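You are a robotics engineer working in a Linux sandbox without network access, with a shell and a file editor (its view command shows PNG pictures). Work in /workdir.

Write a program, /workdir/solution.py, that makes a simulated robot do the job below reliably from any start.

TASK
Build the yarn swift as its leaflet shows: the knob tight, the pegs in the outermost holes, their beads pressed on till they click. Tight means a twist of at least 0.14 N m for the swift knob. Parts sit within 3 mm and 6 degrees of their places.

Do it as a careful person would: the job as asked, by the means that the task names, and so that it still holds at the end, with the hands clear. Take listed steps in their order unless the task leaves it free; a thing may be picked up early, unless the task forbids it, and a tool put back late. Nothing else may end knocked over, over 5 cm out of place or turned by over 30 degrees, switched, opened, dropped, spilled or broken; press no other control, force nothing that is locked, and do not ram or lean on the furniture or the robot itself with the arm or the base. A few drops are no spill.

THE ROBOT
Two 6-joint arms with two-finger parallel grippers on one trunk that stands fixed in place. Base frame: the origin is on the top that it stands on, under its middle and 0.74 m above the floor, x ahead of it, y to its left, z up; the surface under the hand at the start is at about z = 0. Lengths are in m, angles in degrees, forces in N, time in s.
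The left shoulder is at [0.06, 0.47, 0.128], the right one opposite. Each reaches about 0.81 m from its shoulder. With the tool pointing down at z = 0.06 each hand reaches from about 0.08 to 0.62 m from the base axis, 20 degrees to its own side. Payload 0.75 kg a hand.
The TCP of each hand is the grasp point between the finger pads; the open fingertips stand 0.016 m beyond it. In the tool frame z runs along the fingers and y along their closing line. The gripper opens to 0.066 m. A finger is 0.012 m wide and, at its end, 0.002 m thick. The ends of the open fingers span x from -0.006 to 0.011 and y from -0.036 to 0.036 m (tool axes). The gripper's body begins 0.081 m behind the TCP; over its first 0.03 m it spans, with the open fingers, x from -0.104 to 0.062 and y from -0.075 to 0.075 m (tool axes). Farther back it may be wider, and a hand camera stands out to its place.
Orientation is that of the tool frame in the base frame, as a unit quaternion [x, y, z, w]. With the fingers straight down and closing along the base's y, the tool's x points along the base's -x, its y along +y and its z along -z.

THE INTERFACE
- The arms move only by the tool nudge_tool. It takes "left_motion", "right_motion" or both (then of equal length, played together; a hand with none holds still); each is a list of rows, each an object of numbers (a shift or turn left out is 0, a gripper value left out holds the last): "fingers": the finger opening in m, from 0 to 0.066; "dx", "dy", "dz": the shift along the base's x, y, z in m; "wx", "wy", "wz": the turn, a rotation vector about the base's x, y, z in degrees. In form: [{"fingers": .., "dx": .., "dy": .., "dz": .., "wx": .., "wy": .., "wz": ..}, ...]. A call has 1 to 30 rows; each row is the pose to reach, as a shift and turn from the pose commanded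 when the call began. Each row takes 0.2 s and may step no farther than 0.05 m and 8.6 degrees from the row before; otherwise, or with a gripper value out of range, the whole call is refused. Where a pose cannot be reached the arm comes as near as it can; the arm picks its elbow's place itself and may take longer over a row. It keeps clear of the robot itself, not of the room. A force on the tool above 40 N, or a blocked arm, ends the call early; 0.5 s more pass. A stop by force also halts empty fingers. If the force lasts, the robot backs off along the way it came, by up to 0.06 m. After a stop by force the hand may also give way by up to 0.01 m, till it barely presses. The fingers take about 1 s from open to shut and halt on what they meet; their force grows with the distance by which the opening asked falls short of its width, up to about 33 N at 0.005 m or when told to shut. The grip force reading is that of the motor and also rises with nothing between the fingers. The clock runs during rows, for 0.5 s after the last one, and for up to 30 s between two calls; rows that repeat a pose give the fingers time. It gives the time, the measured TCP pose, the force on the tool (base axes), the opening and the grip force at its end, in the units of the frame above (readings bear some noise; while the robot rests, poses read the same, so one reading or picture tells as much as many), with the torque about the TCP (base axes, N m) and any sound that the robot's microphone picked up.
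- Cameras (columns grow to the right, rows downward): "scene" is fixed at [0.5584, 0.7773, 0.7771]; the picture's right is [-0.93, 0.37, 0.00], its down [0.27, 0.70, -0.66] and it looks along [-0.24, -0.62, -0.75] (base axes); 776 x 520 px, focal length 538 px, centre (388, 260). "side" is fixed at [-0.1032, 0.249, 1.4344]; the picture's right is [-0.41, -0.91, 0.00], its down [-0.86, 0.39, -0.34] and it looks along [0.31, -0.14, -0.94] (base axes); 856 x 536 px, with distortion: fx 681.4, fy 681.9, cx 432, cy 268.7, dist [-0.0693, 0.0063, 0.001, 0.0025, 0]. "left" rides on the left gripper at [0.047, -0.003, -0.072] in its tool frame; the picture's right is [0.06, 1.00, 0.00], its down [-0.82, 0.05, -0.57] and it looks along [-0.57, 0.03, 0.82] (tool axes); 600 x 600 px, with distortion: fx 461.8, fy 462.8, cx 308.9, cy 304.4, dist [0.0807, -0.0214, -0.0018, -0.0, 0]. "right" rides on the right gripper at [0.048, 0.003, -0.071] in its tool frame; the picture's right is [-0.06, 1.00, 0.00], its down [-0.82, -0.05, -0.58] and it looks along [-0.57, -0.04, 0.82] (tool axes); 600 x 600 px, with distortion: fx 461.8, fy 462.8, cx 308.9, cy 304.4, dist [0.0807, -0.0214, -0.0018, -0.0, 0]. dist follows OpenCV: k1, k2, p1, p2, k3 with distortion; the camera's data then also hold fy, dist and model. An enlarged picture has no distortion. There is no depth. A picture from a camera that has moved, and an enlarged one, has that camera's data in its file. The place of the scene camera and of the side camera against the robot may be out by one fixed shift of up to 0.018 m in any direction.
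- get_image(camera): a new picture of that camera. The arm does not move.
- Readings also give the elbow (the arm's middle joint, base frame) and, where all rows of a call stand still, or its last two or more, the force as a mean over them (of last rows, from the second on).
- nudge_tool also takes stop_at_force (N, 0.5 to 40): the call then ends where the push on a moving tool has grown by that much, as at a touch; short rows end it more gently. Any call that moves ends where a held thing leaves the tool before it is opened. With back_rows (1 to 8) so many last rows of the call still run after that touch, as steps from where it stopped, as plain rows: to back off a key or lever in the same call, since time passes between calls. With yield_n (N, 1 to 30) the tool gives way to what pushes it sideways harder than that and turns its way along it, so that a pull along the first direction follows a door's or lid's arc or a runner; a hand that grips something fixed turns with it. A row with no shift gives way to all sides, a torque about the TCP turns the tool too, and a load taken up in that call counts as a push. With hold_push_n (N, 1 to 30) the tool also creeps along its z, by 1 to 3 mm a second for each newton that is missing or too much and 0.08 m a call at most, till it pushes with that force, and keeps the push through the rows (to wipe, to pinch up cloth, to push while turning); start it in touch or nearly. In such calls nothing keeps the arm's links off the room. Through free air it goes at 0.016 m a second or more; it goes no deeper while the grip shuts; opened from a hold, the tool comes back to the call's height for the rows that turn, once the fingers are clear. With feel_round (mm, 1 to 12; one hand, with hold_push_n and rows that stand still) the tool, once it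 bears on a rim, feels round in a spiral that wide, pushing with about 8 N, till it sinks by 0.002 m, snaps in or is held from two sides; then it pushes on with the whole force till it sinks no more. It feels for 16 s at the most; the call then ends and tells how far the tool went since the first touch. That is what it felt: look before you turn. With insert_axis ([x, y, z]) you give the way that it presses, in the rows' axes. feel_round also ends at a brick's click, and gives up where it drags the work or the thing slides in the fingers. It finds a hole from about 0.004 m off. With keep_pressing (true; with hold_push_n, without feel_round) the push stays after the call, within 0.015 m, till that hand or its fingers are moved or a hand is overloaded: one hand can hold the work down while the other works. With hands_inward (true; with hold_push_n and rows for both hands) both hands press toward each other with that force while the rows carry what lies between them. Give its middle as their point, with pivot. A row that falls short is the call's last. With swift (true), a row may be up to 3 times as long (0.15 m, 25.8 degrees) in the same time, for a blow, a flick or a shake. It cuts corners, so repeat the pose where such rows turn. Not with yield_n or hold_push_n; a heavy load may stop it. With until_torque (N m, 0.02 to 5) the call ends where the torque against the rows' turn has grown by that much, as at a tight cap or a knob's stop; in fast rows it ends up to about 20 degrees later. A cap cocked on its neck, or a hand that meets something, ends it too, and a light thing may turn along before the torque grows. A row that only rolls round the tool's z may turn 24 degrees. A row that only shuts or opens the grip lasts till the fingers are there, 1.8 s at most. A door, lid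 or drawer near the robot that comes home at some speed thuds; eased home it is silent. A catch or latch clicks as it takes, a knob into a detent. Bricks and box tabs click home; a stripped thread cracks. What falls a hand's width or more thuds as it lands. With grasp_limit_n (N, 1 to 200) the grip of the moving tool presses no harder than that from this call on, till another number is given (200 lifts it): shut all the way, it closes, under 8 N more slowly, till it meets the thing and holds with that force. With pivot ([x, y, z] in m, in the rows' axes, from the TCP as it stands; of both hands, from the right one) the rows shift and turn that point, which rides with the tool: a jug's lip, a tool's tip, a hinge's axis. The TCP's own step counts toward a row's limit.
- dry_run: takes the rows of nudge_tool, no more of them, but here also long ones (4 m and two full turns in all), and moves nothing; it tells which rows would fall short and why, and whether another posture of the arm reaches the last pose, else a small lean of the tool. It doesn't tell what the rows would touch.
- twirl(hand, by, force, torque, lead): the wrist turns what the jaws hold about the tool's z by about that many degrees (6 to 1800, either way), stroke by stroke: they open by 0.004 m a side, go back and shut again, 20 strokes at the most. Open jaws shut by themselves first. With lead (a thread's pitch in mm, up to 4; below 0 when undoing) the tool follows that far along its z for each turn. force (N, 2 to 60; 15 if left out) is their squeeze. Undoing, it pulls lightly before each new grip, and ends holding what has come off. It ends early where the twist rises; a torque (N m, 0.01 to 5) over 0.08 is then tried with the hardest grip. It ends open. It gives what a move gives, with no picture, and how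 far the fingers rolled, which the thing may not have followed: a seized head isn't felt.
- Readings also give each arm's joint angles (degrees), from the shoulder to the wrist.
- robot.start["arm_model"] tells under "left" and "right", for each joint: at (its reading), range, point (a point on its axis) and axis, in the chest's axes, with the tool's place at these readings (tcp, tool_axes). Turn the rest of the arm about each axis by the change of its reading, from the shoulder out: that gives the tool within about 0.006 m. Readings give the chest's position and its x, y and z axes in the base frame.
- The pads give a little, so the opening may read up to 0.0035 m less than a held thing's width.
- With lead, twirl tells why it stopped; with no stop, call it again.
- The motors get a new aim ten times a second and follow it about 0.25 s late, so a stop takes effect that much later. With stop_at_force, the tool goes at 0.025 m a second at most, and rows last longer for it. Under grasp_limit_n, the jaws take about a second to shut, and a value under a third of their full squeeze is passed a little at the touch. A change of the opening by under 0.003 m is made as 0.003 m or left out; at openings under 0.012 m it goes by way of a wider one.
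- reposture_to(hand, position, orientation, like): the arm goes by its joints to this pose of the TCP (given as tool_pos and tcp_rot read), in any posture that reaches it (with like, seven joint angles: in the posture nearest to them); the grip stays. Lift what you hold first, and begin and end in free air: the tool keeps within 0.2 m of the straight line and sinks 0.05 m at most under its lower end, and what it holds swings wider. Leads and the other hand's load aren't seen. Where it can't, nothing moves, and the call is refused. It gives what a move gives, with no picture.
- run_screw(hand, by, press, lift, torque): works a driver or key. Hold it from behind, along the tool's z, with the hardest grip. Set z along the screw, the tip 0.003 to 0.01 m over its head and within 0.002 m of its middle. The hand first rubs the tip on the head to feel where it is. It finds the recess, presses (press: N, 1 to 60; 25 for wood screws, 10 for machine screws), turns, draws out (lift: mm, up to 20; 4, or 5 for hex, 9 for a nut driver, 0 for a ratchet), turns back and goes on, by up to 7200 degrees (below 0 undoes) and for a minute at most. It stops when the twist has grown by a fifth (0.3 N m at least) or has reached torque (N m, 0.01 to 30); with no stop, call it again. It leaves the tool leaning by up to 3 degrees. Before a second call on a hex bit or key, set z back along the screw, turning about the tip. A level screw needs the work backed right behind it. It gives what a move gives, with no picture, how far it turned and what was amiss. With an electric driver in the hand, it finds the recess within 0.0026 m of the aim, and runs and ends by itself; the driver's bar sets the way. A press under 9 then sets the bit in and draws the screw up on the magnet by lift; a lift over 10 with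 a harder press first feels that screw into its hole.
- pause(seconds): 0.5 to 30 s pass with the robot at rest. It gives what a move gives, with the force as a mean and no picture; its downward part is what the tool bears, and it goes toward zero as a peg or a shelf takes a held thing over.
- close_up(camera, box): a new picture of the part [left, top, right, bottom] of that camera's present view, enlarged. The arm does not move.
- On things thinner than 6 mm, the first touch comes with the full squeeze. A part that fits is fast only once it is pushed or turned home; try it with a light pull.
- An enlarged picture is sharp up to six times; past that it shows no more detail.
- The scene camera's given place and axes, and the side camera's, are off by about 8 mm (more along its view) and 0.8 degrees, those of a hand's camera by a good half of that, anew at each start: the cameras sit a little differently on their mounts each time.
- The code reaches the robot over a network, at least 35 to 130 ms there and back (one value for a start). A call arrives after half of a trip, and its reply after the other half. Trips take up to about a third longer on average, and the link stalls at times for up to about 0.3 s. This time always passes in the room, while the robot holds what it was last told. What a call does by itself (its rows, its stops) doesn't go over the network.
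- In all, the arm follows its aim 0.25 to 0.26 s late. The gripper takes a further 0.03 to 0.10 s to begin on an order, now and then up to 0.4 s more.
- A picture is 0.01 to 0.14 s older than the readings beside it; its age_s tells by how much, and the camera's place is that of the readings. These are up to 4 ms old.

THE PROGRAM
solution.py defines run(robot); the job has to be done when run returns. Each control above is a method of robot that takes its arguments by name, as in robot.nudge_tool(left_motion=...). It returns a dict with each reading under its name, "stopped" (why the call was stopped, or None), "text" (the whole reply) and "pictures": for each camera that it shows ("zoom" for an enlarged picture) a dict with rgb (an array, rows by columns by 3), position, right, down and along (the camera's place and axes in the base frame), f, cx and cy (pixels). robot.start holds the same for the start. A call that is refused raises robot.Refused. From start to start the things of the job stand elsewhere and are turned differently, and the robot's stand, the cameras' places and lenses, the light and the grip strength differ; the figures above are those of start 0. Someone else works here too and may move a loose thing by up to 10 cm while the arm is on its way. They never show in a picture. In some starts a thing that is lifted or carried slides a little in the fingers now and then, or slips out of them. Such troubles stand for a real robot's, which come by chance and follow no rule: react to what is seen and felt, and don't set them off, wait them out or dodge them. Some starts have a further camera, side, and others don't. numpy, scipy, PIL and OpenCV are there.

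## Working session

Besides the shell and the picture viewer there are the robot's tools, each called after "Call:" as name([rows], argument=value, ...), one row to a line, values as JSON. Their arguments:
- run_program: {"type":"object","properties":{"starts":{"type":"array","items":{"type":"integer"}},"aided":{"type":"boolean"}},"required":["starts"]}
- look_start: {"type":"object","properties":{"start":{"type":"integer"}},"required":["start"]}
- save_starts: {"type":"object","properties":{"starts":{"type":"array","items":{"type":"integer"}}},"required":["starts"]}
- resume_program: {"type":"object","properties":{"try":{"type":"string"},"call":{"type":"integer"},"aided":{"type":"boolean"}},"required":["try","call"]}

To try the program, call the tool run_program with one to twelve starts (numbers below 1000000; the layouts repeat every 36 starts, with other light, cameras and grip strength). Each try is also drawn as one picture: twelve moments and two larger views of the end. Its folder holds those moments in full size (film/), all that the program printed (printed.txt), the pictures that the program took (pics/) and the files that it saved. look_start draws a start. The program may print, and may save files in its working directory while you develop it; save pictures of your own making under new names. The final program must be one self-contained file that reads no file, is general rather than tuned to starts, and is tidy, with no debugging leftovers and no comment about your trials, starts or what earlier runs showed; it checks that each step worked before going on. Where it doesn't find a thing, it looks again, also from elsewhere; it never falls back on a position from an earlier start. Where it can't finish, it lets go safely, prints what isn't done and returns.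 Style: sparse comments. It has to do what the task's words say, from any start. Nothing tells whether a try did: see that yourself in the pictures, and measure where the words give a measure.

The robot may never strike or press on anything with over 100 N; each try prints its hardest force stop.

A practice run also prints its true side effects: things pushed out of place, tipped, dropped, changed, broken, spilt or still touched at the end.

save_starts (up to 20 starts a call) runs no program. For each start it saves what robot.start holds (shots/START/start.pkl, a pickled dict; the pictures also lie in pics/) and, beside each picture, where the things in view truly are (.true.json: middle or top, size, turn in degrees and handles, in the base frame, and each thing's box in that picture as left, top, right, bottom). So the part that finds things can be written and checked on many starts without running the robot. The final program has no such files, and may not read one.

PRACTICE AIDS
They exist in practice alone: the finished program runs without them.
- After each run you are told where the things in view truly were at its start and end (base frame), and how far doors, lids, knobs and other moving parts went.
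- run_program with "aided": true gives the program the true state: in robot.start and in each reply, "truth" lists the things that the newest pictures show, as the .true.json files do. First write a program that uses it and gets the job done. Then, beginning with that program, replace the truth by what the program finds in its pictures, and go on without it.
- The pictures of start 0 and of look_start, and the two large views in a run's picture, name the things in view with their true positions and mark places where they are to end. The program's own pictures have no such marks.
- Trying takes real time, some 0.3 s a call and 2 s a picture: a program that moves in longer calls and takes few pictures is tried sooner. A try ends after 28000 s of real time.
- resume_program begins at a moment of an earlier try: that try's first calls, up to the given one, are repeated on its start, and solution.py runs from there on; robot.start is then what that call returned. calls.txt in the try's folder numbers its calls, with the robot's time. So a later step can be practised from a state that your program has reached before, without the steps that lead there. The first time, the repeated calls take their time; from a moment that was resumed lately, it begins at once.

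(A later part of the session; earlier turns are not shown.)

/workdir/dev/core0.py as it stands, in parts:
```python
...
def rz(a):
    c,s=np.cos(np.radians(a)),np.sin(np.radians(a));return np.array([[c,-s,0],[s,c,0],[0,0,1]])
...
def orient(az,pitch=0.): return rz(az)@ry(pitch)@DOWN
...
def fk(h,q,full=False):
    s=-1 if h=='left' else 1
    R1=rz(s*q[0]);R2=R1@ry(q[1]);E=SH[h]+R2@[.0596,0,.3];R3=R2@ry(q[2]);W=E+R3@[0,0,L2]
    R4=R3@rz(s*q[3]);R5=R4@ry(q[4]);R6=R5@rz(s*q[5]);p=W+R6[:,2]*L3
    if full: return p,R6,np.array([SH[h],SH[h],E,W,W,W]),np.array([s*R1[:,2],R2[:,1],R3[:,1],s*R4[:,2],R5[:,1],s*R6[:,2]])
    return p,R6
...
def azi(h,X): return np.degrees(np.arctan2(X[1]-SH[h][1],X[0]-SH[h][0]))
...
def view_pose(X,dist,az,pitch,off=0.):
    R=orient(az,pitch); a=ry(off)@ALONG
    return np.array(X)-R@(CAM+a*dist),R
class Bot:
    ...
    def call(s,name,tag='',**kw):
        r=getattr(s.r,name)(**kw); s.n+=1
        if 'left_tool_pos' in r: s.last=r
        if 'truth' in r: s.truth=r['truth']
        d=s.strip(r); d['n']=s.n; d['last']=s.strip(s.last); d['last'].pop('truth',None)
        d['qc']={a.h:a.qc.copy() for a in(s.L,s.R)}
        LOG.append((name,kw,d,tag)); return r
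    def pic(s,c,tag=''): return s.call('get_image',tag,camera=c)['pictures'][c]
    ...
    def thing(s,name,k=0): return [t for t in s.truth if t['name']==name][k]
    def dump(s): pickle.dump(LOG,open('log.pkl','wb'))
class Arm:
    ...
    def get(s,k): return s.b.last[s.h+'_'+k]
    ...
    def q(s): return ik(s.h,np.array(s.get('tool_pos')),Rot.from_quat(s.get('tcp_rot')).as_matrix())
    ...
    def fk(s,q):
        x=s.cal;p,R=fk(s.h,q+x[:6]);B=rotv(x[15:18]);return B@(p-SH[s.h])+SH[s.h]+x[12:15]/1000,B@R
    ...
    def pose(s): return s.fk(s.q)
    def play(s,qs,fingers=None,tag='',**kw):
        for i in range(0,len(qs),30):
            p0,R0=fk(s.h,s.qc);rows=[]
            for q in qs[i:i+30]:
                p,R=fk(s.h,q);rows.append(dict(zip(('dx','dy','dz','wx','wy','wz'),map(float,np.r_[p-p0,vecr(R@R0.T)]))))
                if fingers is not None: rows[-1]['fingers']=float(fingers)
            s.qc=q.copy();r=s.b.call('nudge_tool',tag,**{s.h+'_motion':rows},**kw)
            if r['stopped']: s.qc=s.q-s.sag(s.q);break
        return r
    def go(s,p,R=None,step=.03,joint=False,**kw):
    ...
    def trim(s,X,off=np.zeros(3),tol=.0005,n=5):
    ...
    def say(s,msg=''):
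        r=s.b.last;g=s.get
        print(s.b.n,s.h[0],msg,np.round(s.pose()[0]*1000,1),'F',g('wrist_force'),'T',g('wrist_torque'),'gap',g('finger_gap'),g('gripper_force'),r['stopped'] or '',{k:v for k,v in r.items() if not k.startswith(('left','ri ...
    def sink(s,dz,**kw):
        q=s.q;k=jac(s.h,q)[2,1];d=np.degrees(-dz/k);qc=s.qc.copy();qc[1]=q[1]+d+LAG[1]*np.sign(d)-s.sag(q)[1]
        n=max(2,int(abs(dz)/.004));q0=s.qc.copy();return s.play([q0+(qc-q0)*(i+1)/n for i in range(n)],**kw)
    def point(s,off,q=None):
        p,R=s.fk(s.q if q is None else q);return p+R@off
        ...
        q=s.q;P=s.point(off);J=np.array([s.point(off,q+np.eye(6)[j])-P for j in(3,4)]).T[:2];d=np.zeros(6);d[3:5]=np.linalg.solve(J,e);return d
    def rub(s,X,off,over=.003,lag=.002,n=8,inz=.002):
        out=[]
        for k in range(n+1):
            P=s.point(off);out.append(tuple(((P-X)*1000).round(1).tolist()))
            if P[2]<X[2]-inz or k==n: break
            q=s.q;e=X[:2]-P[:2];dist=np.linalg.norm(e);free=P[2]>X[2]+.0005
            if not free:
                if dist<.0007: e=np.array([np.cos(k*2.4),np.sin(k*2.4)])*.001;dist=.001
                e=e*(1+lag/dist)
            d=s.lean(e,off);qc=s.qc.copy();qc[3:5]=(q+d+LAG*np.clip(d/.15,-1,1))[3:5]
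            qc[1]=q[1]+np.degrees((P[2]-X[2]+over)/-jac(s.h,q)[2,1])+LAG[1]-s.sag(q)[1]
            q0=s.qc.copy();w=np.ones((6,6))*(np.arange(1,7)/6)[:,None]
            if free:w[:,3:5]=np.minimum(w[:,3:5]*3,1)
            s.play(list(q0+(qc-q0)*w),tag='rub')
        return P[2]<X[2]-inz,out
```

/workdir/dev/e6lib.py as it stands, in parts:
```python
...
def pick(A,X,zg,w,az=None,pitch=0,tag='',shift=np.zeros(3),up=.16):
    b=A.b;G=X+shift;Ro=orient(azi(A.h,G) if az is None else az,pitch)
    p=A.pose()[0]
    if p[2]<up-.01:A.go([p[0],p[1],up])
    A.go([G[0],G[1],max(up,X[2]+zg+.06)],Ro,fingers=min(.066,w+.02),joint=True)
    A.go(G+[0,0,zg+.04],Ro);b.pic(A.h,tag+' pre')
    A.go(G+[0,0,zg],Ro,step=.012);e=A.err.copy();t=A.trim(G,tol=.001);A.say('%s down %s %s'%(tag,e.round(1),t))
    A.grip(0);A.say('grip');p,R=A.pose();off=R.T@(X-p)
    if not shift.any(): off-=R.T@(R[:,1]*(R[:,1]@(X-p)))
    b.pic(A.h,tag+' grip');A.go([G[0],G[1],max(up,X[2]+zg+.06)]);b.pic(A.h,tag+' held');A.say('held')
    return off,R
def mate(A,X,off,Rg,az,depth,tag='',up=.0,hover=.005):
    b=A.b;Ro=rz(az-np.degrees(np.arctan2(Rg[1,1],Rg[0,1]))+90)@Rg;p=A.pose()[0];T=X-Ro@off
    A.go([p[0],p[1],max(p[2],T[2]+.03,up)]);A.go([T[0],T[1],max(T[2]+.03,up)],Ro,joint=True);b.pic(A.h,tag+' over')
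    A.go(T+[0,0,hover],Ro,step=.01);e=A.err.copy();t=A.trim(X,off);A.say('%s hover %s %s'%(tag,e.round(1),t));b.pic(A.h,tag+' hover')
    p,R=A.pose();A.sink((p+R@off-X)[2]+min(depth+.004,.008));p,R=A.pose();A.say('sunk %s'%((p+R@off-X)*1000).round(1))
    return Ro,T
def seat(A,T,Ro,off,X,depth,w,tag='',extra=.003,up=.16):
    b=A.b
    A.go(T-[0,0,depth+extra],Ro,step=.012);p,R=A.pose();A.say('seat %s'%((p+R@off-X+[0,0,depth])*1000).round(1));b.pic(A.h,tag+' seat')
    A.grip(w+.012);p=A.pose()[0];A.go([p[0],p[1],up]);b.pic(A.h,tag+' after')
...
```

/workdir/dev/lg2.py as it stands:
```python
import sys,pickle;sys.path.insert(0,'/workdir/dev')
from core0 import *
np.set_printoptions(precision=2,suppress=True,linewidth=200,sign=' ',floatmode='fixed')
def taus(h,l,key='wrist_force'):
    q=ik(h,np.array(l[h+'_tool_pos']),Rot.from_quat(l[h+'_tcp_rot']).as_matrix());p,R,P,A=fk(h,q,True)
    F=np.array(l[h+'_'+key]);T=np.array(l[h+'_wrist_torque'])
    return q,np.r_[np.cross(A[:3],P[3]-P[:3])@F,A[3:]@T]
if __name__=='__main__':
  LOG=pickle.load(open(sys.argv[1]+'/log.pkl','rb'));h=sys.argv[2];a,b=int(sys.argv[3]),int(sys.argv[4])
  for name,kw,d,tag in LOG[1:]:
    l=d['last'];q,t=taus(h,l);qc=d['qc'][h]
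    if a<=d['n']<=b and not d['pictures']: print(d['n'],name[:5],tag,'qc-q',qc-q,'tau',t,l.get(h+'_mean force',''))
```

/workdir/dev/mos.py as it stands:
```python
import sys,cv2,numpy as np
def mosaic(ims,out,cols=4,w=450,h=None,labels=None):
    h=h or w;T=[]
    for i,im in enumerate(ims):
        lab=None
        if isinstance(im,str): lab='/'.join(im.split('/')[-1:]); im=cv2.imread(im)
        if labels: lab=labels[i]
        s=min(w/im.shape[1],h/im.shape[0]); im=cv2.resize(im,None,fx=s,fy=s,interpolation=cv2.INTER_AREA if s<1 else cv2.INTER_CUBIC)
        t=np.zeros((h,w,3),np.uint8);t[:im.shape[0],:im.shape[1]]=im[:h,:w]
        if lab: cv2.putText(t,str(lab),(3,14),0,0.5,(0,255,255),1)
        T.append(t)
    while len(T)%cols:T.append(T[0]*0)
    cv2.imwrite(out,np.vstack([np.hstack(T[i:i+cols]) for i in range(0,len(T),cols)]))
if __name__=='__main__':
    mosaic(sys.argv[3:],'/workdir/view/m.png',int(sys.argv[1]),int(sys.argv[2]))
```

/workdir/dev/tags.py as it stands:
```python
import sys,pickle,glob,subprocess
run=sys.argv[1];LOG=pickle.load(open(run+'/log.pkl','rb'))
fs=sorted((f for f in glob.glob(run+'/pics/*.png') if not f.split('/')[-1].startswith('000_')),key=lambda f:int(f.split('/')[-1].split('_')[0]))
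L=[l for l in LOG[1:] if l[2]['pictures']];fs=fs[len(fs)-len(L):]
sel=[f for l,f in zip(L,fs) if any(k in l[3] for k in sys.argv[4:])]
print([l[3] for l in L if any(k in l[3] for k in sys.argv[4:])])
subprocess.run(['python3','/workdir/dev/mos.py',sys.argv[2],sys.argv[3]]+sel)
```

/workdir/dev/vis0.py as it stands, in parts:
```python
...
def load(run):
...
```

```bash
cd /workdir; cat > dev/lg3.py <<'EOF'
import sys,pickle;sys.path.insert(0,'/workdir/dev')
from lg2 import *
LOG=pickle.load(open(sys.argv[1]+'/log.pkl','rb'));h=sys.argv[2];a,b=int(sys.argv[3]),int(sys.argv[4]);prev=None
K=np.array([.45,.43,.28,2.2,1.,1.7])
for name,kw,d,tag in LOG[1:]:
    l=d['last'];q,t=taus(h,l);qc=d['qc'][h]
    if a<=d['n']<=b and not d['pictures']:
        p,R,P,A=fk(h,q,True);sag=np.array([0,2*np.linalg.norm((P[3]-P[0])[:2]),.5,0,0,0])
        qe=q-sag-K*t;pe,Re=fk(h,qe);pc,Rc=fk(h,qc)
        print(d['n'],tag[:4].ljust(4),'dqc',np.round(qc-prev,1) if prev is not None else '','err',qe-qc,'dp',np.round((pe-pc)*1000,1))
    prev=qc
EOF
python3 dev/lg3.py runs/010_start1 right 13 44 | sed 's/0 /  /g' | cut -c1-170
```

```text
13      dqc [ 28.4   45.2  -60.7    0.4   16.2   -0.60] err [-0.21  0.55 -0.3   0.09  0.57  0.22] dp [ 1.2  -1.2  -3.50]
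14      dqc [-0.1   0.5  -0.9  -0.4   0.1   0.70] err [ 0.11  0.33 -0.18  0.13  0.39 -0.20] dp [-1.5  -0.0  -2.20]
15      dqc [-0.2  -1.1   3.5  -0.0  -2.5  -0.00] err [ 0.08  0.33 -0.84 -0.41  0.58  0.02] dp [ 1.0   0.7   1.50]
16 rela dqc [ 0.2   0.9  -1.1  -0.2   0.7  -0.20] err [-0.14  0.68 -0.49 -0.02  0.62  0.01] dp [ 1.2  -0.7  -3.60]
17      dqc [ 0.0   1.6   0.0   0.0   0.0   0.00] err [-0.16  0.35 -0.36 -0.05  0.38 -0.02] dp [ 1.5  -0.6  -1.30]
18      dqc [ 0.0   0.5   0.0   0.0   0.0   0.00] err [-0.19  0.89  0.09 -0.28  0.26  0.05] dp [ 2.1  -2.1  -8.50]
2       dqc [ 0.4  -3.1  -2.1   0.6   2.0   0.10] err [-0.12 -0.07  0.07 -0.17 -0.07  0.28] dp [ 1.6  -0.7   0.30]
21      dqc [-0.5  -0.0   3.4  -0.0  -2.8  -0.40] err [-0.04  0.7  -0.63  0.19  0.27  0.03] dp [ 0.2   1.5  -3.00]
22 rela dqc [ 0.3   1.2  -0.9  -0.0   0.4   0.10] err [-0.07  0.25  0.15  0.17  0.06  0.08] dp [-0.2  -0.6  -3.10]
23      dqc [ 0.0   0.9   0.0   0.0   0.0   0.00] err [ 0.17  0.2   0.08  0.09  0.14  0.28] dp [-2.0   0.0  -2.30]
24      dqc [ 0.0   0.5   0.0   0.0   0.0   0.00] err [-0.15  0.77  0.39 -0.07  0.09  0.17] dp [ 1.0  -2.1  -9.10]
25      dqc [-0.6  -3.1  -1.6  -0.4   2.1  -0.30] err [ 0.03  0.32 -0.46 -0.03  0.14  0.14] dp [ 0.2   1.2  -0.50]
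26      dqc [ 0.3  -0.0   3.4   0.1  -2.8   0.20] err [-0.01  0.2  -0.59 -0.13  0.34  0.29] dp [ 0.8   0.7   1.30]
27 rela dqc [-0.1   1.3  -0.8  -0.1   0.5   0.20] err [ 0.03 -0.33  0.55 -0.12 -0.42  0.02] dp [-0.1  -0.6   0.10]
28      dqc [ 0.0   0.5   0.0   0.0   0.0   0.00] err [ 0.0  -0.3   0.69  0.1  -0.37 -0.02] dp [-0.8  -1.0  -1.00]
29      dqc [ 0.0   0.5   0.0   0.0   0.0   0.00] err [-0.23 -0.05  0.19  0.02 -0.26  0.04] dp [ 2.0  -0.6  -0.50]
3       dqc [-0.5  -2.1  -3.0   0.3   2.5  -0.60] err [ 0.3  -0.35  0.99 -0.13 -0.81  0.37] dp [-2.3   0.3  -2.00]
31      dqc [ 0.0  -0.0   3.4  -0.0  -2.8  -0.00] err [ 0.39  0.11 -0.48  0.04  0.26  0.46] dp [-3.1   2.1   1.60]
32 rela dqc [ 0.4   0.5  -0.7  -0.2   0.4   0.60] err [-0.12  0.07 -0.05  0.12 -0.08  0.08] dp [ 0.8   0.2  -0.30]
33      dqc [ 0.0   1.7   0.0   0.0   0.0   0.00] err [ 0.04  0.18  0.22 -0.06 -0.04  0.04] dp [-0.4  -0.5  -2.80]
34      dqc [ 0.0   0.4   0.0   0.0   0.0   0.00] err [ 0.15  0.18  0.19  0.2  -0.08 -0.01] dp [-2.0   0.4  -2.70]
35      dqc [-0.4  -3.1  -1.8  -0.2   2.0  -0.50] err [ 0.13  0.47 -0.67 -0.2   0.09  0.09] dp [ 0.3   2.2  -0.60]
36      dqc [ 0.0   0.0   3.4   0.4  -2.8   0.00] err [ 0.07  0.37 -0.47 -0.13  0.1   0.14] dp [ 0.4   1.4  -0.80]
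37 rela dqc [ 0.3   1.4  -0.7  -0.3   0.2   0.20] err [-0.12  0.31  0.07 -0.35 -0.24  0.12] dp [ 2.3  -0.2  -3.10]
38      dqc [ 0.0   0.6   0.0   0.0   0.0   0.00] err [ 0.05  1.14 -0.53 -0.04  0.64 -0.04] dp [-0.3  -0.0  -7.60]
39      dqc [ 0.0   0.8   0.0   0.0   0.0   0.00] err [ 0.25  1.32 -0.33 -0.35  0.6   0.06] dp [ -1.3   -0.4  -10.20]
4       dqc [-0.3  -2.3  -3.8   0.3   3.0   0.30] err [ 0.13 -0.42  0.77 -0.09 -0.53  0.04] dp [-1.1  -0.5  -0.20]
41      dqc [ 0.4  -0.0   3.4  -0.1  -2.8  -0.50] err [-0.05  0.33 -0.4  -0.22  0.33  0.18] dp [ 1.3  -0.1  -0.80]
42 rela dqc [-0.2   0.7  -0.6  -0.1   0.4   0.30] err [-0.14  0.43 -0.04 -0.26 -0.05 -0.05] dp [ 2.2  -0.4  -3.70]
43      dqc [ 0.0   1.3   0.0   0.0   0.0   0.00] err [-0.11  1.15 -0.62 -0.26  0.69 -0.11] dp [ 1.7  -0.7  -7.20]
44      dqc [ 0.0   0.9   0.0   0.0   0.0   0.00] err [ 0.02  1.55 -0.64 -0.34  1.05  0.05] dp [  0.5   -1.6  -10.70]
```

```bash
cd /workdir; python3 - <<'EOF'
s=open('dev/core0.py').read()
s=s.replace("def play(s,qs,fingers=None,tag='',**kw):\n","def play(s,qs,fingers=None,tag='',roll=0,**kw):\n        if roll: qs=[q+np.eye(6)[5]*roll*(-1)**i*(i<len(qs)-1) for i,q in enumerate(qs)]\n")
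s=s.replace("def rub(s,X,off,over=.003,lag=.002,n=8,inz=.002):","def rub(s,X,off,over=.003,lag=.002,n=8,inz=.002,roll=0):").replace("tag='rub')","tag='rub',roll=roll)")
open('dev/core0.py','w').write(s)
s=open('dev/e6lib.py').read()
s=s.replace("b.pic(A.h,tag+' pre')\n","""b.pic(A.h,tag+' pre');b.pic('scene');b.pic('side') if 0 else 0
    c=[np.array(t['centre'][:2]+[X[2]]) for t in b.truth if t['name'].startswith(tag)]
    if c:
        Y=min(c,key=lambda y:np.linalg.norm(y-X))
        if np.linalg.norm(Y-X)>.003: print('MOVED',Y-X);return pick(A,Y,zg,w,az,pitch,tag,shift,up)
""").replace("t=A.trim(G,tol=.001)","t=''")
open('dev/e6lib.py','w').write(s)
EOF
cat > dev/e8.py <<'EOF'
def run(robot):
    b=Bot(robot);L,R=b.L,b.R;top=F+[-.0002,-.0004,.1176];A=R;rng=np.random.default_rng(1)
    try:
        T={t['name']:np.array(t['centre'][:2]+[0]) for t in b.truth}
        L.go([.3,.3,.2],orient(-20))
        name='bearing ring';off,Rg=pick(R,T[name],.0175,.04,tag=name)
        if R.get('finger_gap')<.03:return
        Ro=orient(azi('right',F));Tg=top-Ro@off
        A.go(Tg+[0,0,.02],Ro,joint=True)
        for k in range(30):
            roll=(0,2,4)[k%3]
            bias=np.array([np.cos(k*2.4),np.sin(k*2.4),0])*(0,.0015)[k//15];d=bias
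            A.go(Tg+d+[0,0,.025]+rng.normal(0,.003,3),Ro);A.go(Tg+d+[0,0,.005],Ro,step=.003,roll=roll)
            ok,out=A.rub(top+bias,off,roll=roll,n=5);print(k,roll,ok,len(out)-1,*[' '.join('%.1f'%x for x in o+bias*1000)+' |' for o in out],A.get('wrist_force')[2])
    finally: b.dump()
EOF
cat dev/core0.py dev/e6lib.py dev/e8.py > solution.py
```

```text
(no output)
```

Call:
run_program(starts=[1], aided=true)

```text
start 1: the program ran to its end; ended at 201 s after 129 calls; force stops 0; side effects: swift ring is still touched; picture: runs/012_start1/film.png
truly, at the start (base frame, m): swift foot middle [0.252, 0.006, 0.059], turned 89.0 degrees; turned column middle [0.406, -0.078, 0.025], turned -20.0 degrees; bearing ring middle [0.288, -0.284, 0.005], turned 8.0 degrees; brass collar middle [0.253, -0.229, 0.005], turned 179.0 degrees; teal swift arm middle [0.296, 0.134, 0.008], turned 180.0 degrees; orange swift arm middle [0.153, 0.296, 0.008], turned -20.0 degrees; swift peg middle [0.412, -0.211, 0.054], turned -90.0 degrees; swift peg middle [0.412, -0.261, 0.054], turned -90.0 degrees; swift peg middle [0.412, -0.311, 0.054], turned -90.0 degrees; swift peg middle [0.412, -0.361, 0.054], turned -90.0 degrees; swift knob middle [0.257, -0.133, 0.01], turned -53.0 degrees; peg bead middle [0.267, -0.345, 0.012], turned -6.0 degrees; peg bead middle [0.58, -0.272, 0.012], turned -42.0 degrees; peg bead middle [0.148, -0.345, 0.012], turned 131.0 degrees; peg bead middle [0.314, -0.221, 0.012], turned -97.0 degrees; black two-by-two sloped brick middle [0.348, 0.491, 0.012], turned 89.0 degrees
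truly, at the end (base frame, m): swift foot middle [0.252, 0.006, 0.059], turned 89.0 degrees; turned column middle [0.406, -0.078, 0.025], turned -20.0 degrees; bearing ring middle [0.252, 0.005, 0.119], turned 37.0 degrees; brass collar middle [0.253, -0.229, 0.005], turned 179.0 degrees; teal swift arm middle [0.296, 0.134, 0.008], turned 180.0 degrees; orange swift arm middle [0.153, 0.296, 0.008], turned -20.0 degrees; swift peg middle [0.412, -0.211, 0.054], turned -90.0 degrees; swift peg middle [0.412, -0.261, 0.054], turned -90.0 degrees; swift peg middle [0.412, -0.311, 0.054], turned -90.0 degrees; swift peg middle [0.412, -0.361, 0.054], turned -90.0 degrees; swift knob middle [0.257, -0.133, 0.01], turned -53.0 degrees; peg bead middle [0.267, -0.345, 0.012], turned -6.0 degrees; peg bead middle [0.58, -0.272, 0.012], turned -42.0 degrees; peg bead middle [0.148, -0.345, 0.012], turned 131.0 degrees; peg bead middle [0.314, -0.221, 0.012], turned -97.0 degrees; white two-by-two brick middle [0.416, 0.455, 0.012], turned 87.0 degrees
6 r bearing ring down [-0.5 -0.9 -1. ]  [ 287.5 -284.9   16.5] F [0.0, 1.7, 10.8] T [-0.39, -0.03, -0.16] gap 0.0598 0.0  
7 r grip [ 288.5 -285.7   16.8] F [-3.0, -3.4, 7.9] T [0.13, 0.0, 0.04] gap 0.0388 33.0  
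10 r held [ 287.1 -282.   158.7] F [1.5, -1.1, -3.1] T [0.1, -0.01, 0.1] gap 0.0388 33.2  
0 0 True 1 -0.4 -0.3 1.8 | -0.1 -1.0 -5.7 | 1.5
1 2 True 3 0.3 -0.1 -0.4 | 3.2 0.0 -0.3 | 0.3 -0.5 -1.4 | -0.3 -1.2 -4.3 | -2.5
2 4 True 2 -0.8 -0.3 0.7 | 1.6 -1.0 -0.2 | -0.8 -0.1 -5.4 | 3.4
3 0 True 1 1.5 -0.6 0.5 | -0.9 -0.9 -4.9 | 1.7
4 2 True 1 -2.0 -0.9 6.7 | 0.4 -0.9 -6.5 | -2.7
5 4 True 1 -0.3 0.6 0.3 | 0.5 -0.6 -7.3 | 0.4
6 0 True 1 -0.9 -0.2 6.8 | -0.2 -1.2 -6.7 | -1.8
7 2 True 3 0.4 -0.4 0.0 | 2.6 -0.3 -0.2 | 1.5 -1.1 -0.4 | 0.1 0.3 -7.9 | 2.4
8 4 True 2 -1.8 -0.8 1.4 | 1.1 -0.4 -0.7 | -0.5 -1.1 -6.3 | -2.1
9 0 True 2 -1.1 0.1 0.0 | 0.6 -0.5 -1.0 | -0.1 0.4 -6.2 | 2.2
10 2 True 1 -0.6 -0.8 4.0 | -0.6 -0.6 -5.4 | -0.2
11 4 True 2 -1.2 -0.4 0.4 | 1.1 0.5 -0.3 | -0.8 -0.8 -4.9 | -0.5
12 0 True 2 -0.9 -1.6 2.0 | 0.6 -0.4 -1.0 | -0.8 -0.1 -6.9 | 3.2
13 2 True 1 -0.8 -1.6 3.2 | 0.0 -1.1 -3.2 | 1.1
14 4 True 1 0.5 -0.6 6.0 | -0.8 -0.4 -5.8 | 1.4
15 0 True 1 -0.2 -2.6 -0.2 | -0.3 -1.2 -4.5 | 1.8
16 2 True 1 2.1 0.2 0.3 | -0.3 0.3 -4.4 | 1.5
17 4 True 2 -1.7 -0.3 -0.2 | 1.1 -0.8 -0.8 | -1.0 -0.4 -5.2 | 0.9
18 0 True 3 -0.0 -0.8 6.0 | 0.8 -2.8 -0.5 | 1.9 0.6 -0.2 | -0.2 -1.2 -5.2 | 3.2
19 2 True 1 -0.4 0.9 5.6 | -0.2 -1.2 -6.3 | -2.4
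20 4 True 1 -0.2 -1.9 4.2 | -0.5 -1.1 -4.8 | -2.2
21 0 False 5 0.2 0.0 5.0 | 4.9 0.3 -0.2 | 3.7 -0.4 -0.3 | 2.3 0.0 -0.4 | 2.2 0.1 -0.4 | 0.5 0.6 -0.4 | 2.5
22 2 True 2 -1.4 1.8 0.5 | -1.0 -1.1 -0.8 | -0.9 -0.2 -8.3 | -0.2
23 4 True 3 0.6 -2.0 0.1 | 3.9 -2.5 0.1 | 1.6 -2.3 0.1 | -1.0 -0.6 -6.4 | 0.4
24 0 True 2 -0.6 1.1 1.6 | 0.8 -0.3 -0.8 | 0.2 0.1 -5.3 | 2.8
25 2 True 2 -1.0 -0.4 3.5 | -2.7 -3.0 -0.1 | -0.2 0.3 -4.1 | 3.9
26 4 True 4 1.3 -0.7 2.5 | 1.4 -1.9 -0.2 | 2.2 1.3 -0.2 | 0.2 -1.3 -1.0 | 0.6 -0.0 -6.5 | 4.5
27 0 True 2 0.2 1.5 5.9 | -2.0 -0.8 -0.1 | 0.1 0.4 -5.0 | 4.0
28 2 True 2 0.1 -1.2 0.8 | -1.1 -3.4 -0.1 | -0.3 -1.0 -5.8 | 0.6
29 4 True 3 0.3 -0.0 0.3 | 2.9 2.2 -0.2 | 1.8 0.9 -0.3 | 0.0 -1.2 -4.1 | 2.1
```

```bash
cd /workdir; head -n 12 runs/012_start1/printed.txt | cut -c1-200
```

```text
6 r bearing ring down [-0.5 -0.9 -1. ]  [ 287.5 -284.9   16.5] F [0.0, 1.7, 10.8] T [-0.39, -0.03, -0.16] gap 0.0598 0.0  
7 r grip [ 288.5 -285.7   16.8] F [-3.0, -3.4, 7.9] T [0.13, 0.0, 0.04] gap 0.0388 33.0  
10 r held [ 287.1 -282.   158.7] F [1.5, -1.1, -3.1] T [0.1, -0.01, 0.1] gap 0.0388 33.2  
0 0 True 1 -0.4 -0.3 1.8 | -0.1 -1.0 -5.7 | 1.5
1 2 True 3 0.3 -0.1 -0.4 | 3.2 0.0 -0.3 | 0.3 -0.5 -1.4 | -0.3 -1.2 -4.3 | -2.5
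2 4 True 2 -0.8 -0.3 0.7 | 1.6 -1.0 -0.2 | -0.8 -0.1 -5.4 | 3.4
3 0 True 1 1.5 -0.6 0.5 | -0.9 -0.9 -4.9 | 1.7
4 2 True 1 -2.0 -0.9 6.7 | 0.4 -0.9 -6.5 | -2.7
5 4 True 1 -0.3 0.6 0.3 | 0.5 -0.6 -7.3 | 0.4
6 0 True 1 -0.9 -0.2 6.8 | -0.2 -1.2 -6.7 | -1.8
7 2 True 3 0.4 -0.4 0.0 | 2.6 -0.3 -0.2 | 1.5 -1.1 -0.4 | 0.1 0.3 -7.9 | 2.4
8 4 True 2 -1.8 -0.8 1.4 | 1.1 -0.4 -0.7 | -0.5 -1.1 -6.3 | -2.1
```

```bash
cd /workdir; python3 - <<'EOF'
s=open('dev/e6lib.py').read()
a=s.index('def mate');b=s.index('def seat')
s=s[:a]+'''def mate(A,X,off,Rg,az,tag='',up=.0,hover=.006,**kw):
    b=A.b;Ro=rz(az-np.degrees(np.arctan2(Rg[1,1],Rg[0,1]))+90)@Rg;p=A.pose()[0];T=X-Ro@off
    A.go([p[0],p[1],max(p[2],T[2]+.03,up)]);A.go([T[0],T[1],max(T[2]+.03,up)],Ro,joint=True);b.pic(A.h,tag+' over')
    A.go(T+[0,0,hover],Ro,step=.005);b.pic(A.h,tag+' hover')
    ok,out=A.rub(X,off,n=10,**kw);print(tag,ok,*out)
    if not ok: raise RuntimeError
    return Ro,T
'''+s[b:]
s=s.replace("e=A.err.copy();t='';A.say('%s down %s %s'%(tag,e.round(1),t))","e=A.err.copy()").replace("A.say('grip')","A.say('%s grip %s'%(tag,e.round(1)))").replace(";A.say('held')","").replace("b.pic('scene');b.pic('side') if 0 else 0","b.pic('scene')")
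s+="def tr(b,name,k=0):\n    t=b.thing(name,k);print(name,t['centre'],t['yaw'],t['tilt'],t['foot_top_z']);return t\n"
open('dev/e6lib.py','w').write(s)
EOF
cat > dev/e6.py <<'EOF'
def run(robot):
    b=Bot(robot);L,R=b.L,b.R;top=F+[0,0,.1176]
    try:
        T={t['name']:np.array(t['centre'][:2]+[0]) for t in b.truth}
        L.go([.3,.3,.2],orient(-20))
        for name,zg,w,z in(('turned column',.05,.04,.022),('bearing ring',.0175,.04,.072)):
            off,Rg=pick(R,T[name],zg,w,tag=name)
            Ro,Tg=mate(R,top,off,Rg,azi('right',F),name);seat(R,Tg,Ro,off,top,.118-z,w,name);tr(b,name)
        R.go([.3,-.3,.2],orient(20),joint=True)
        off,Rg=pick(L,T['teal swift arm'],.0175,.028,az=0,tag='teal')
        Ro,Tg=mate(L,top,off,Rg,-45,'teal');seat(L,Tg,Ro,off,top,.037,.028,'teal');t=tr(b,'teal swift arm')
        off,Rg=pick(L,T['orange swift arm'],.023,.028,az=-20,tag='orange')
        Ro,Tg=mate(L,top+[0,0,-.008],off,Rg,(t['yaw']+180)%180-270,'orange');seat(L,Tg+[0,0,.008],Ro,off,top,.030,.028,'orange');tr(b,'orange swift arm');tr(b,'teal swift arm')
        L.go([.3,.3,.2],orient(-20),joint=True)
        name='brass collar';off,Rg=pick(R,T[name],.0175,.024,tag=name)
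        Ro,Tg=mate(R,top,off,Rg,azi('right',F),name);seat(R,Tg,Ro,off,top,.021,.024,name);tr(b,name)
        name='swift knob';off,Rg=pick(R,T[name],.021,.034,tag=name,az=90)
        print('call',b.n,off.tolist())
    finally: b.dump()
EOF
cat dev/core0.py dev/e6lib.py dev/e6.py > solution.py
```

```text
(no output)
```

Call:
run_program(starts=[1], aided=true)

```text
start 1: the program ran to its end; ended at 121 s after 113 calls; force stops 0; side effects: swift knob is still touched; picture: runs/013_start1/film.png
truly, at the start (base frame, m): swift foot middle [0.252, 0.006, 0.059], turned 89.0 degrees; turned column middle [0.406, -0.078, 0.025], turned -20.0 degrees; bearing ring middle [0.288, -0.284, 0.005], turned 8.0 degrees; brass collar middle [0.253, -0.229, 0.005], turned 179.0 degrees; teal swift arm middle [0.296, 0.134, 0.008], turned 180.0 degrees; orange swift arm middle [0.153, 0.296, 0.008], turned -20.0 degrees; swift peg middle [0.412, -0.211, 0.054], turned -90.0 degrees; swift peg middle [0.412, -0.261, 0.054], turned -90.0 degrees; swift peg middle [0.412, -0.311, 0.054], turned -90.0 degrees; swift peg middle [0.412, -0.361, 0.054], turned -90.0 degrees; swift knob middle [0.257, -0.133, 0.01], turned -53.0 degrees; peg bead middle [0.267, -0.345, 0.012], turned -6.0 degrees; peg bead middle [0.58, -0.272, 0.012], turned -42.0 degrees; peg bead middle [0.148, -0.345, 0.012], turned 131.0 degrees; peg bead middle [0.314, -0.221, 0.012], turned -97.0 degrees; black two-by-two sloped brick middle [0.348, 0.491, 0.012], turned 89.0 degrees
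truly, at the end (base frame, m): swift foot middle [0.252, 0.006, 0.059], turned 89.0 degrees; turned column middle [0.252, 0.006, 0.047], turned -4.0 degrees; bearing ring middle [0.252, 0.006, 0.077], turned 23.0 degrees; brass collar middle [0.252, 0.006, 0.102], turned -162.0 degrees; teal swift arm middle [0.252, 0.006, 0.089], turned 135.0 degrees; orange swift arm middle [0.252, 0.006, 0.089], turned -135.0 degrees; swift peg middle [0.412, -0.211, 0.054], turned -90.0 degrees; swift peg middle [0.412, -0.261, 0.054], turned -90.0 degrees; swift peg middle [0.412, -0.311, 0.054], turned -90.0 degrees; swift peg middle [0.412, -0.361, 0.054], turned -90.0 degrees; swift knob middle [0.259, -0.132, 0.151], turned -54.0 degrees; peg bead middle [0.267, -0.345, 0.012], turned -6.0 degrees; peg bead middle [0.58, -0.272, 0.012], turned -42.0 degrees; peg bead middle [0.148, -0.345, 0.012], turned 131.0 degrees; peg bead middle [0.314, -0.221, 0.012], turned -97.0 degrees; peg holder middle [0.412, -0.286, 0.01], turned -90.0 degrees
7 r turned column grip [-0.7 -0.6 -1.3] [404.7 -79.   45.6] F [1.7, 0.9, 3.1] T [-0.12, 0.02, 0.05] gap 0.035 33.3  
turned column True (0.5, -0.3, 0.6) (-0.7, -2.4, -8.5)
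17 r seat [-0.4 -1.1 -4.9] [251.2   3.8  62.4] F [-0.1, 1.1, 2.6] T [-0.1, 0.07, -0.14] gap 0.0316 33.4  
turned column [0.252, 0.006, 0.047] -4.0 0 [0.022, 0.072]
27 r bearing ring grip [-1.  -0.3 -0.6] [ 284.4 -280.7   16.6] F [-2.3, 1.1, 11.5] T [-0.18, 0.14, 0.02] gap 0.0388 32.7  
bearing ring True (1.2, 1.1, 7.2) (-1.7, -3.7, 0.1) (0.5, -0.6, -10.5)
38 r seat [0.2 0.3 0.1] [251.9   5.6  88.3] F [3.8, 7.8, 10.6] T [-0.13, 0.23, 0.09] gap 0.0377 33.0  
bearing ring [0.252, 0.006, 0.077] 23.0 0 [0.072, 0.081]
49 l teal grip [ 0.9  0.7 -1.3] [296.7 134.4  15.5] F [3.6, -2.5, 5.8] T [0.16, 0.17, -0.1] gap 0.0275 33.3  
teal True (0.9, 0.1, 3.7) (-1.7, 2.0, -8.0)
59 l seat [-0.3  0.9  1.5] [252.2   6.5  97.6] F [1.0, -0.6, 2.7] T [0.12, 0.05, 0.12] gap 0.0275 32.5  
teal swift arm [0.252, 0.006, 0.089] 135.0 0 [0.081, 0.097]
69 l orange grip [-0.   1.4 -0.7] [152.4 298.3  21.5] F [1.6, -0.7, 4.1] T [0.21, 0.19, 0.0] gap 0.0275 32.9  
orange True (-0.1, 0.7, 3.2) (-0.5, 0.5, -4.4)
79 l seat [-0.4  0.2 13.6] [252.2   7.6 122.6] F [1.5, -0.8, 15.5] T [0.46, -0.01, -0.17] gap 0.0275 33.0  
orange swift arm [0.252, 0.005, 0.107] -135.0 2 [0.095, 0.118]
teal swift arm [0.252, 0.005, 0.089] 135.0 0 [0.081, 0.097]
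90 r brass collar grip [-0.1 -0.7 -0.8] [ 252.8 -229.6   16.7] F [1.7, 2.3, 8.3] T [-0.27, -0.01, -0.09] gap 0.0224 33.0  
brass collar True (-0.1, 0.2, 3.7) (-0.1, -0.7, -3.2)
100 r seat [ 0.2  1.  17.8] [251.8   6.  131.1] F [0.2, 1.0, 16.3] T [-0.33, 0.13, 0.09] gap 0.0224 33.5  
brass collar [0.252, 0.006, 0.102] -162.0 0 [0.097, 0.106]
110 r swift knob grip [-2.3 -2.2 -2.5] [ 255.  -135.5   17.7] F [2.0, 4.5, 6.6] T [-0.2, -0.01, 0.02] gap 0.0313 32.7  
call 113 [-0.002543601774214034, 0.0, 0.017687615430210208]
```

```bash
cd /workdir; python3 dev/tags.py runs/013_start1 4 400 'teal held' 'teal after' 'orange held' 'orange hover' 'orange seat' 'orange after' 'collar over' 'collar seat' 'collar after' 'knob held' 'column seat' 'column held'
```

```text
['turned column held', 'turned column seat', 'teal held', 'teal after', 'orange held', 'orange hover', 'orange seat', 'orange after', 'brass collar over', 'brass collar seat', 'brass collar after', 'swift knob held']
```

View /workdir/view/m.png

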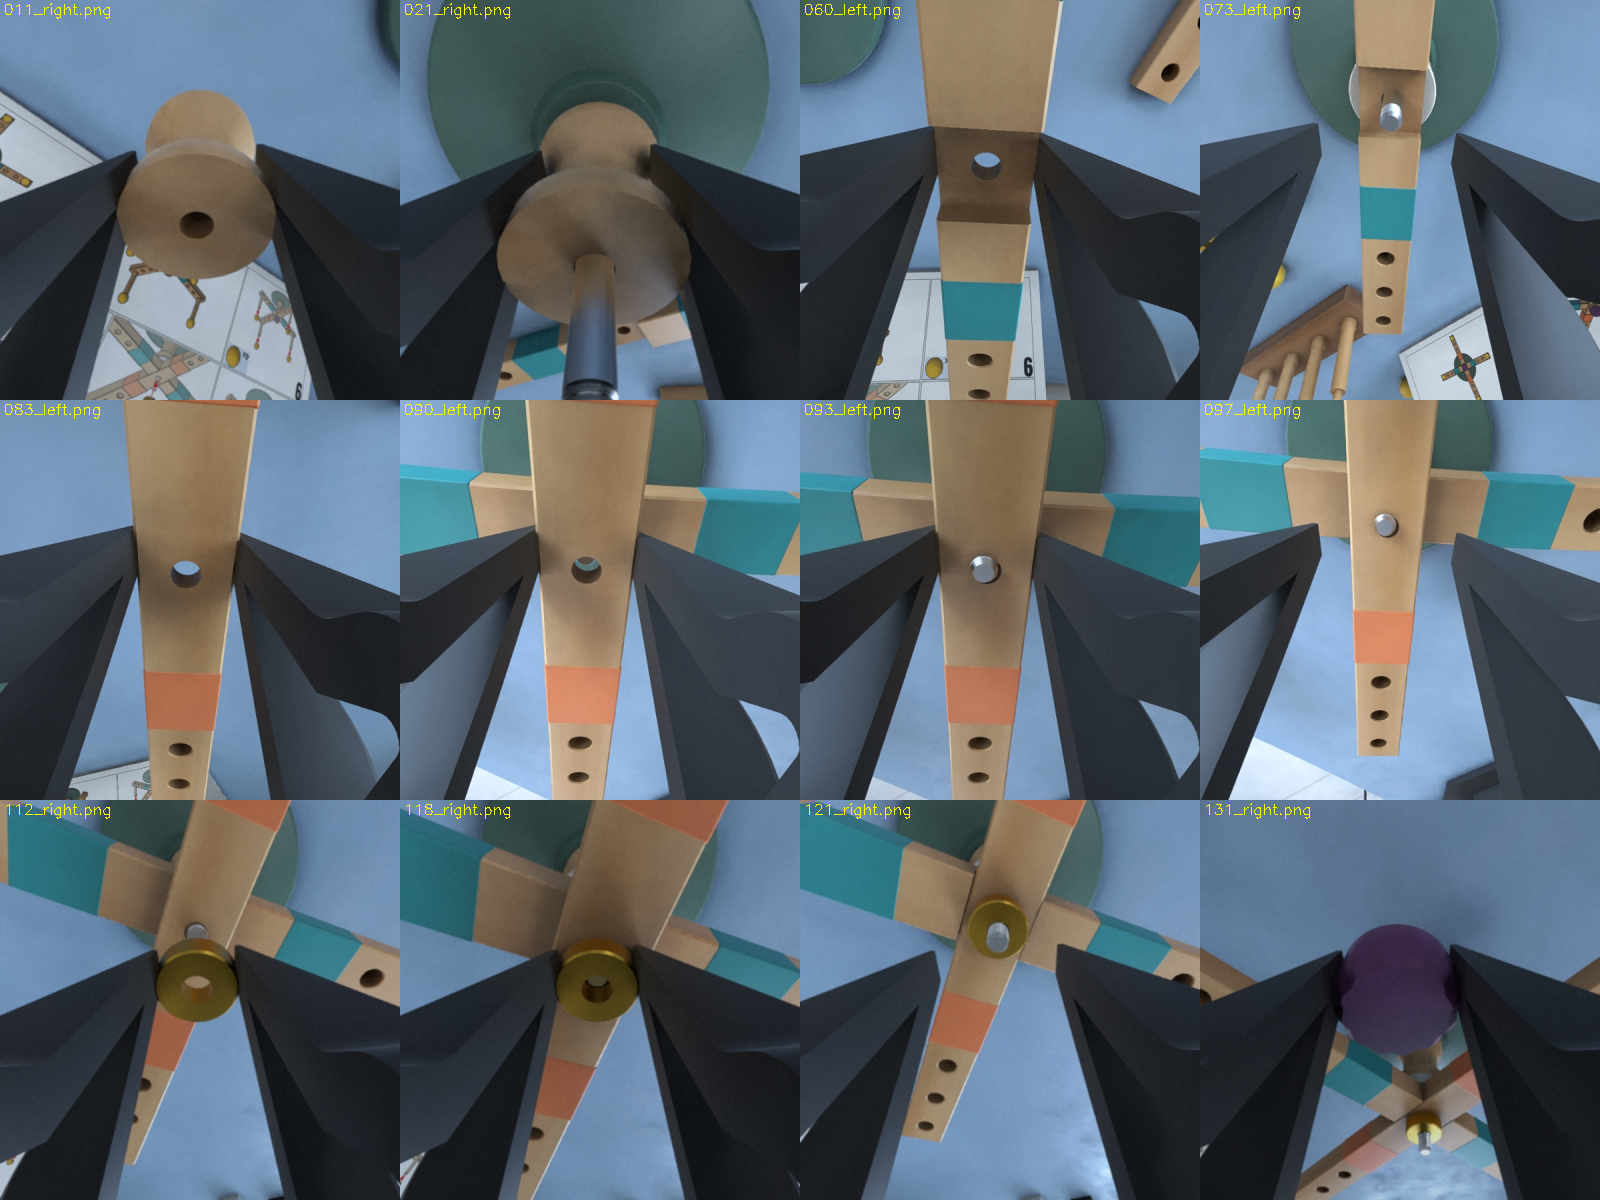

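```bash
cd /workdir
cat > dev/e9.py <<'EOF'
def run(robot):
    b=Bot(robot);L,R=b.L,b.R;top=F+[0,0,.1176];A=R
    try:
        off=np.array([-0.0025,0,0.0177]);Rg=R.pose()[1];name='swift knob'
        L.go(*view_pose(top,.16,-50,35,-10),joint=True)
        Ro=orient(azi('right',F));T=top-Ro@off
        A.go(T+[0,0,.03],Ro,joint=True);b.pic('left','k');b.pic('right','k')
        A.go(T+[0,0,.006],Ro,step=.005);b.pic('left','k')
        print(A.rub(top,off,n=5));A.say();b.pic('left','k');b.pic('right','k')
        A.sink(.005);print((A.point(off)-top)*1000);A.say()
        for k in range(4):
            t=b.last['clock'];r=b.call('twirl',hand='right',by=720,lead=1.25,torque=.2,force=20)
            print('%.0f s'%(r['clock']-t),A.q.round(0));A.say();b.pic('left','k');tr(b,name);tr(b,'teal swift arm');tr(b,'swift foot')
            if k==0:print(r['text'][-500:])
            if r['stopped']:break
    finally: b.dump()
EOF
cat dev/core0.py dev/e6lib.py dev/e9.py > solution.py; tail -n 3 runs/013_start1/calls.txt | cut -c1-200
```

```text
111 119.2 s get_image
112 120.8 s nudge_tool
113 120.8 s get_image
```

Call:
resume_program(try="013_start1", call=113, aided=true)

```text
start 1: the program ran to its end; ended at 159 s after 16 calls; force stops 2, the hardest at 40 N; side effects: none; picture: runs/014_start1/film.png
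truly, at the start (base frame, m): swift foot middle [0.252, 0.006, 0.059], turned 89.0 degrees; turned column middle [0.406, -0.078, 0.025], turned -20.0 degrees; bearing ring middle [0.288, -0.284, 0.005], turned 8.0 degrees; brass collar middle [0.253, -0.229, 0.005], turned 179.0 degrees; teal swift arm middle [0.296, 0.134, 0.008], turned 180.0 degrees; orange swift arm middle [0.153, 0.296, 0.008], turned -20.0 degrees; swift peg middle [0.412, -0.211, 0.054], turned -90.0 degrees; swift peg middle [0.412, -0.261, 0.054], turned -90.0 degrees; swift peg middle [0.412, -0.311, 0.054], turned -90.0 degrees; swift peg middle [0.412, -0.361, 0.054], turned -90.0 degrees; swift knob middle [0.257, -0.133, 0.01], turned -53.0 degrees; peg bead middle [0.267, -0.345, 0.012], turned -6.0 degrees; peg bead middle [0.58, -0.272, 0.012], turned -42.0 degrees; peg bead middle [0.148, -0.345, 0.012], turned 131.0 degrees; peg bead middle [0.314, -0.221, 0.012], turned -97.0 degrees; black two-by-two sloped brick middle [0.348, 0.491, 0.012], turned 89.0 degrees
truly, at the end (base frame, m): swift foot middle [0.251, 0.006, 0.059], turned 89.0 degrees; turned column middle [0.251, 0.006, 0.047], turned -4.0 degrees; bearing ring middle [0.251, 0.005, 0.077], turned 24.0 degrees; brass collar middle [0.251, 0.006, 0.102], turned -161.0 degrees; teal swift arm middle [0.251, 0.005, 0.089], turned 135.0 degrees; orange swift arm middle [0.251, 0.006, 0.089], turned -135.0 degrees; swift peg middle [0.412, -0.211, 0.054], turned -90.0 degrees; swift peg middle [0.412, -0.261, 0.054], turned -90.0 degrees; swift peg middle [0.412, -0.311, 0.054], turned -90.0 degrees; swift peg middle [0.412, -0.361, 0.054], turned -90.0 degrees; swift knob middle [0.251, 0.006, 0.124], turned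 -114.0 degrees; peg bead middle [0.267, -0.345, 0.012], turned -6.0 degrees; peg bead middle [0.58, -0.272, 0.012], turned -42.0 degrees; peg bead middle [0.148, -0.345, 0.012], turned 131.0 degrees; peg bead middle [0.314, -0.221, 0.012], turned -97.0 degrees; yarn swift leaflet middle [0.599, -0.017, 0.133], turned -86.0 degrees
(np.False_, [(54.7, -33.2, 21.6), (2.0, -0.1, 6.2), (-0.6, -0.2, 0.5), (0.1, -0.8, 0.4), (0.2, 1.1, 0.1), (-1.1, -0.5, -1.2)])
11 r  [254.6   1.6 133.5] F [0.8, 0.0, 4.1] T [0.27, -0.07, -0.12] gap 0.0313 32.9  
[-1.0893 -0.6277 -1.256 ]
14 r  [254.6   1.5 133.4] F [5.7, 9.1, 11.4] T [-0.13, 0.01, -0.05] gap 0.0313 33.0  
17 s [63. 36. 56. 15. 91. 62.]
15 r  [250.3   5.7 137.5] F [3.9, 7.5, 3.3] T [-0.15, 0.08, -0.09] gap 0.049 0.1 the twist at the wrist rose to the torque asked for {'fingers rolled': 36.0, 'strokes': 2}
swift knob [0.251, 0.006, 0.124] -114.0 0 [0.114, 0.134]
teal swift arm [0.251, 0.005, 0.089] 135.0 0 [0.081, 0.097]
swift foot [0.251, 0.006, 0.059] 89.0 0 [0.0, 0.118]
.124]
right_wrist_force: [3.9, 7.5, 3.3]
right_mean force: [3.57, 7.97, 2.45]
right_wrist_torque: [-0.15, 0.08, -0.09]
right_finger_gap: 0.049
right_gripper_force: 0.1
right_joint angles: [62.9, 35.8, 0.0, 55.8, 14.8, 90.9, 62.2]
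right_elbow: [0.1621, -0.271, 0.3369]
chest position: [-0.0, 0.0002, 0.1282]
chest axes: [[1.0, 0.0, 0.0], [0.0, 1.0, 0.0], [0.0, 0.0, 1.0]]
stops so far: 2, the hardest at 40 N
fingers rolled: 36.0
strokes: 2
stopped: the twist at the wrist rose to the torque asked for
```

```bash
cd /workdir; python3 - <<'EOF'
import pickle
LOG=pickle.load(open('runs/014_start1/log.pkl','rb'))
for name,kw,d,tag in LOG[1:]:
    if not d['pictures']: print(d['n'],name,list(kw)[:1],d['right_tool_pos'],d['right_joint angles'],d['left_tool_pos'],(d['stopped'] or '')[:80],[k for k in d if 'reach' in k or 'clear' in k])
EOF
python3 dev/tags.py runs/014_start1 3 450 k
```

```text
1 nudge_tool ['left_motion'] [0.2601, -0.128, 0.1598] [60.7, 7.4, 0.0, 93.9, -2.2, 77.5, -31.6] [0.2813, 0.0953, 0.2228]  ['left hand out of reach, approached as far as the arm can']
2 nudge_tool ['right_motion'] [0.2875, -0.0743, 0.1717] [61.5, 19.7, 0.0, 73.9, -3.2, 86.4, -13.8] [0.3234, 0.128, 0.2233] stopped in row 7 (right hand): the force on the tool passed its limit at 40 N (t []
5 nudge_tool ['right_motion'] [0.3045, -0.0229, 0.1572] [62.5, 30.1, 0.0, 60.0, -3.1, 87.7, 1.2] [0.3584, 0.1627, 0.2184] stopped in row 20 (right hand): the force on the tool passed its limit at 40 N ( []
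7 nudge_tool ['right_motion'] [0.2561, 0.0079, 0.1388] [62.4, 33.0, 0.0, 59.7, 13.8, 87.0, 1.0] [0.3583, 0.1629, 0.2176]  []
8 nudge_tool ['right_motion'] [0.2537, 0.0079, 0.1329] [62.4, 33.5, 0.0, 60.1, 14.4, 86.9, 1.0] [0.3582, 0.163, 0.2177]  []
9 nudge_tool ['right_motion'] [0.2544, 0.0074, 0.1328] [62.4, 33.9, 0.0, 59.5, 14.2, 87.6, 0.9] [0.358, 0.163, 0.2178]  []
10 nudge_tool ['right_motion'] [0.2546, 0.0092, 0.1324] [62.3, 34.2, 0.0, 59.0, 14.7, 87.7, 0.9] [0.3579, 0.163, 0.2178]  []
11 nudge_tool ['right_motion'] [0.2534, 0.0077, 0.1311] [62.3, 34.1, 0.0, 59.4, 14.9, 87.8, 0.9] [0.3578, 0.163, 0.2179]  []
14 nudge_tool ['right_motion'] [0.2534, 0.0076, 0.131] [62.3, 34.2, 0.0, 59.4, 14.9, 87.8, 0.9] [0.3578, 0.163, 0.2181]  []
15 twirl ['hand'] [0.249, 0.0119, 0.135] [62.9, 35.8, 0.0, 55.8, 14.8, 90.9, 62.2] [0.3571, 0.1629, 0.2188] the twist at the wrist rose to the torque asked for []
['k', 'k', 'k', 'k', 'k', 'k']
```

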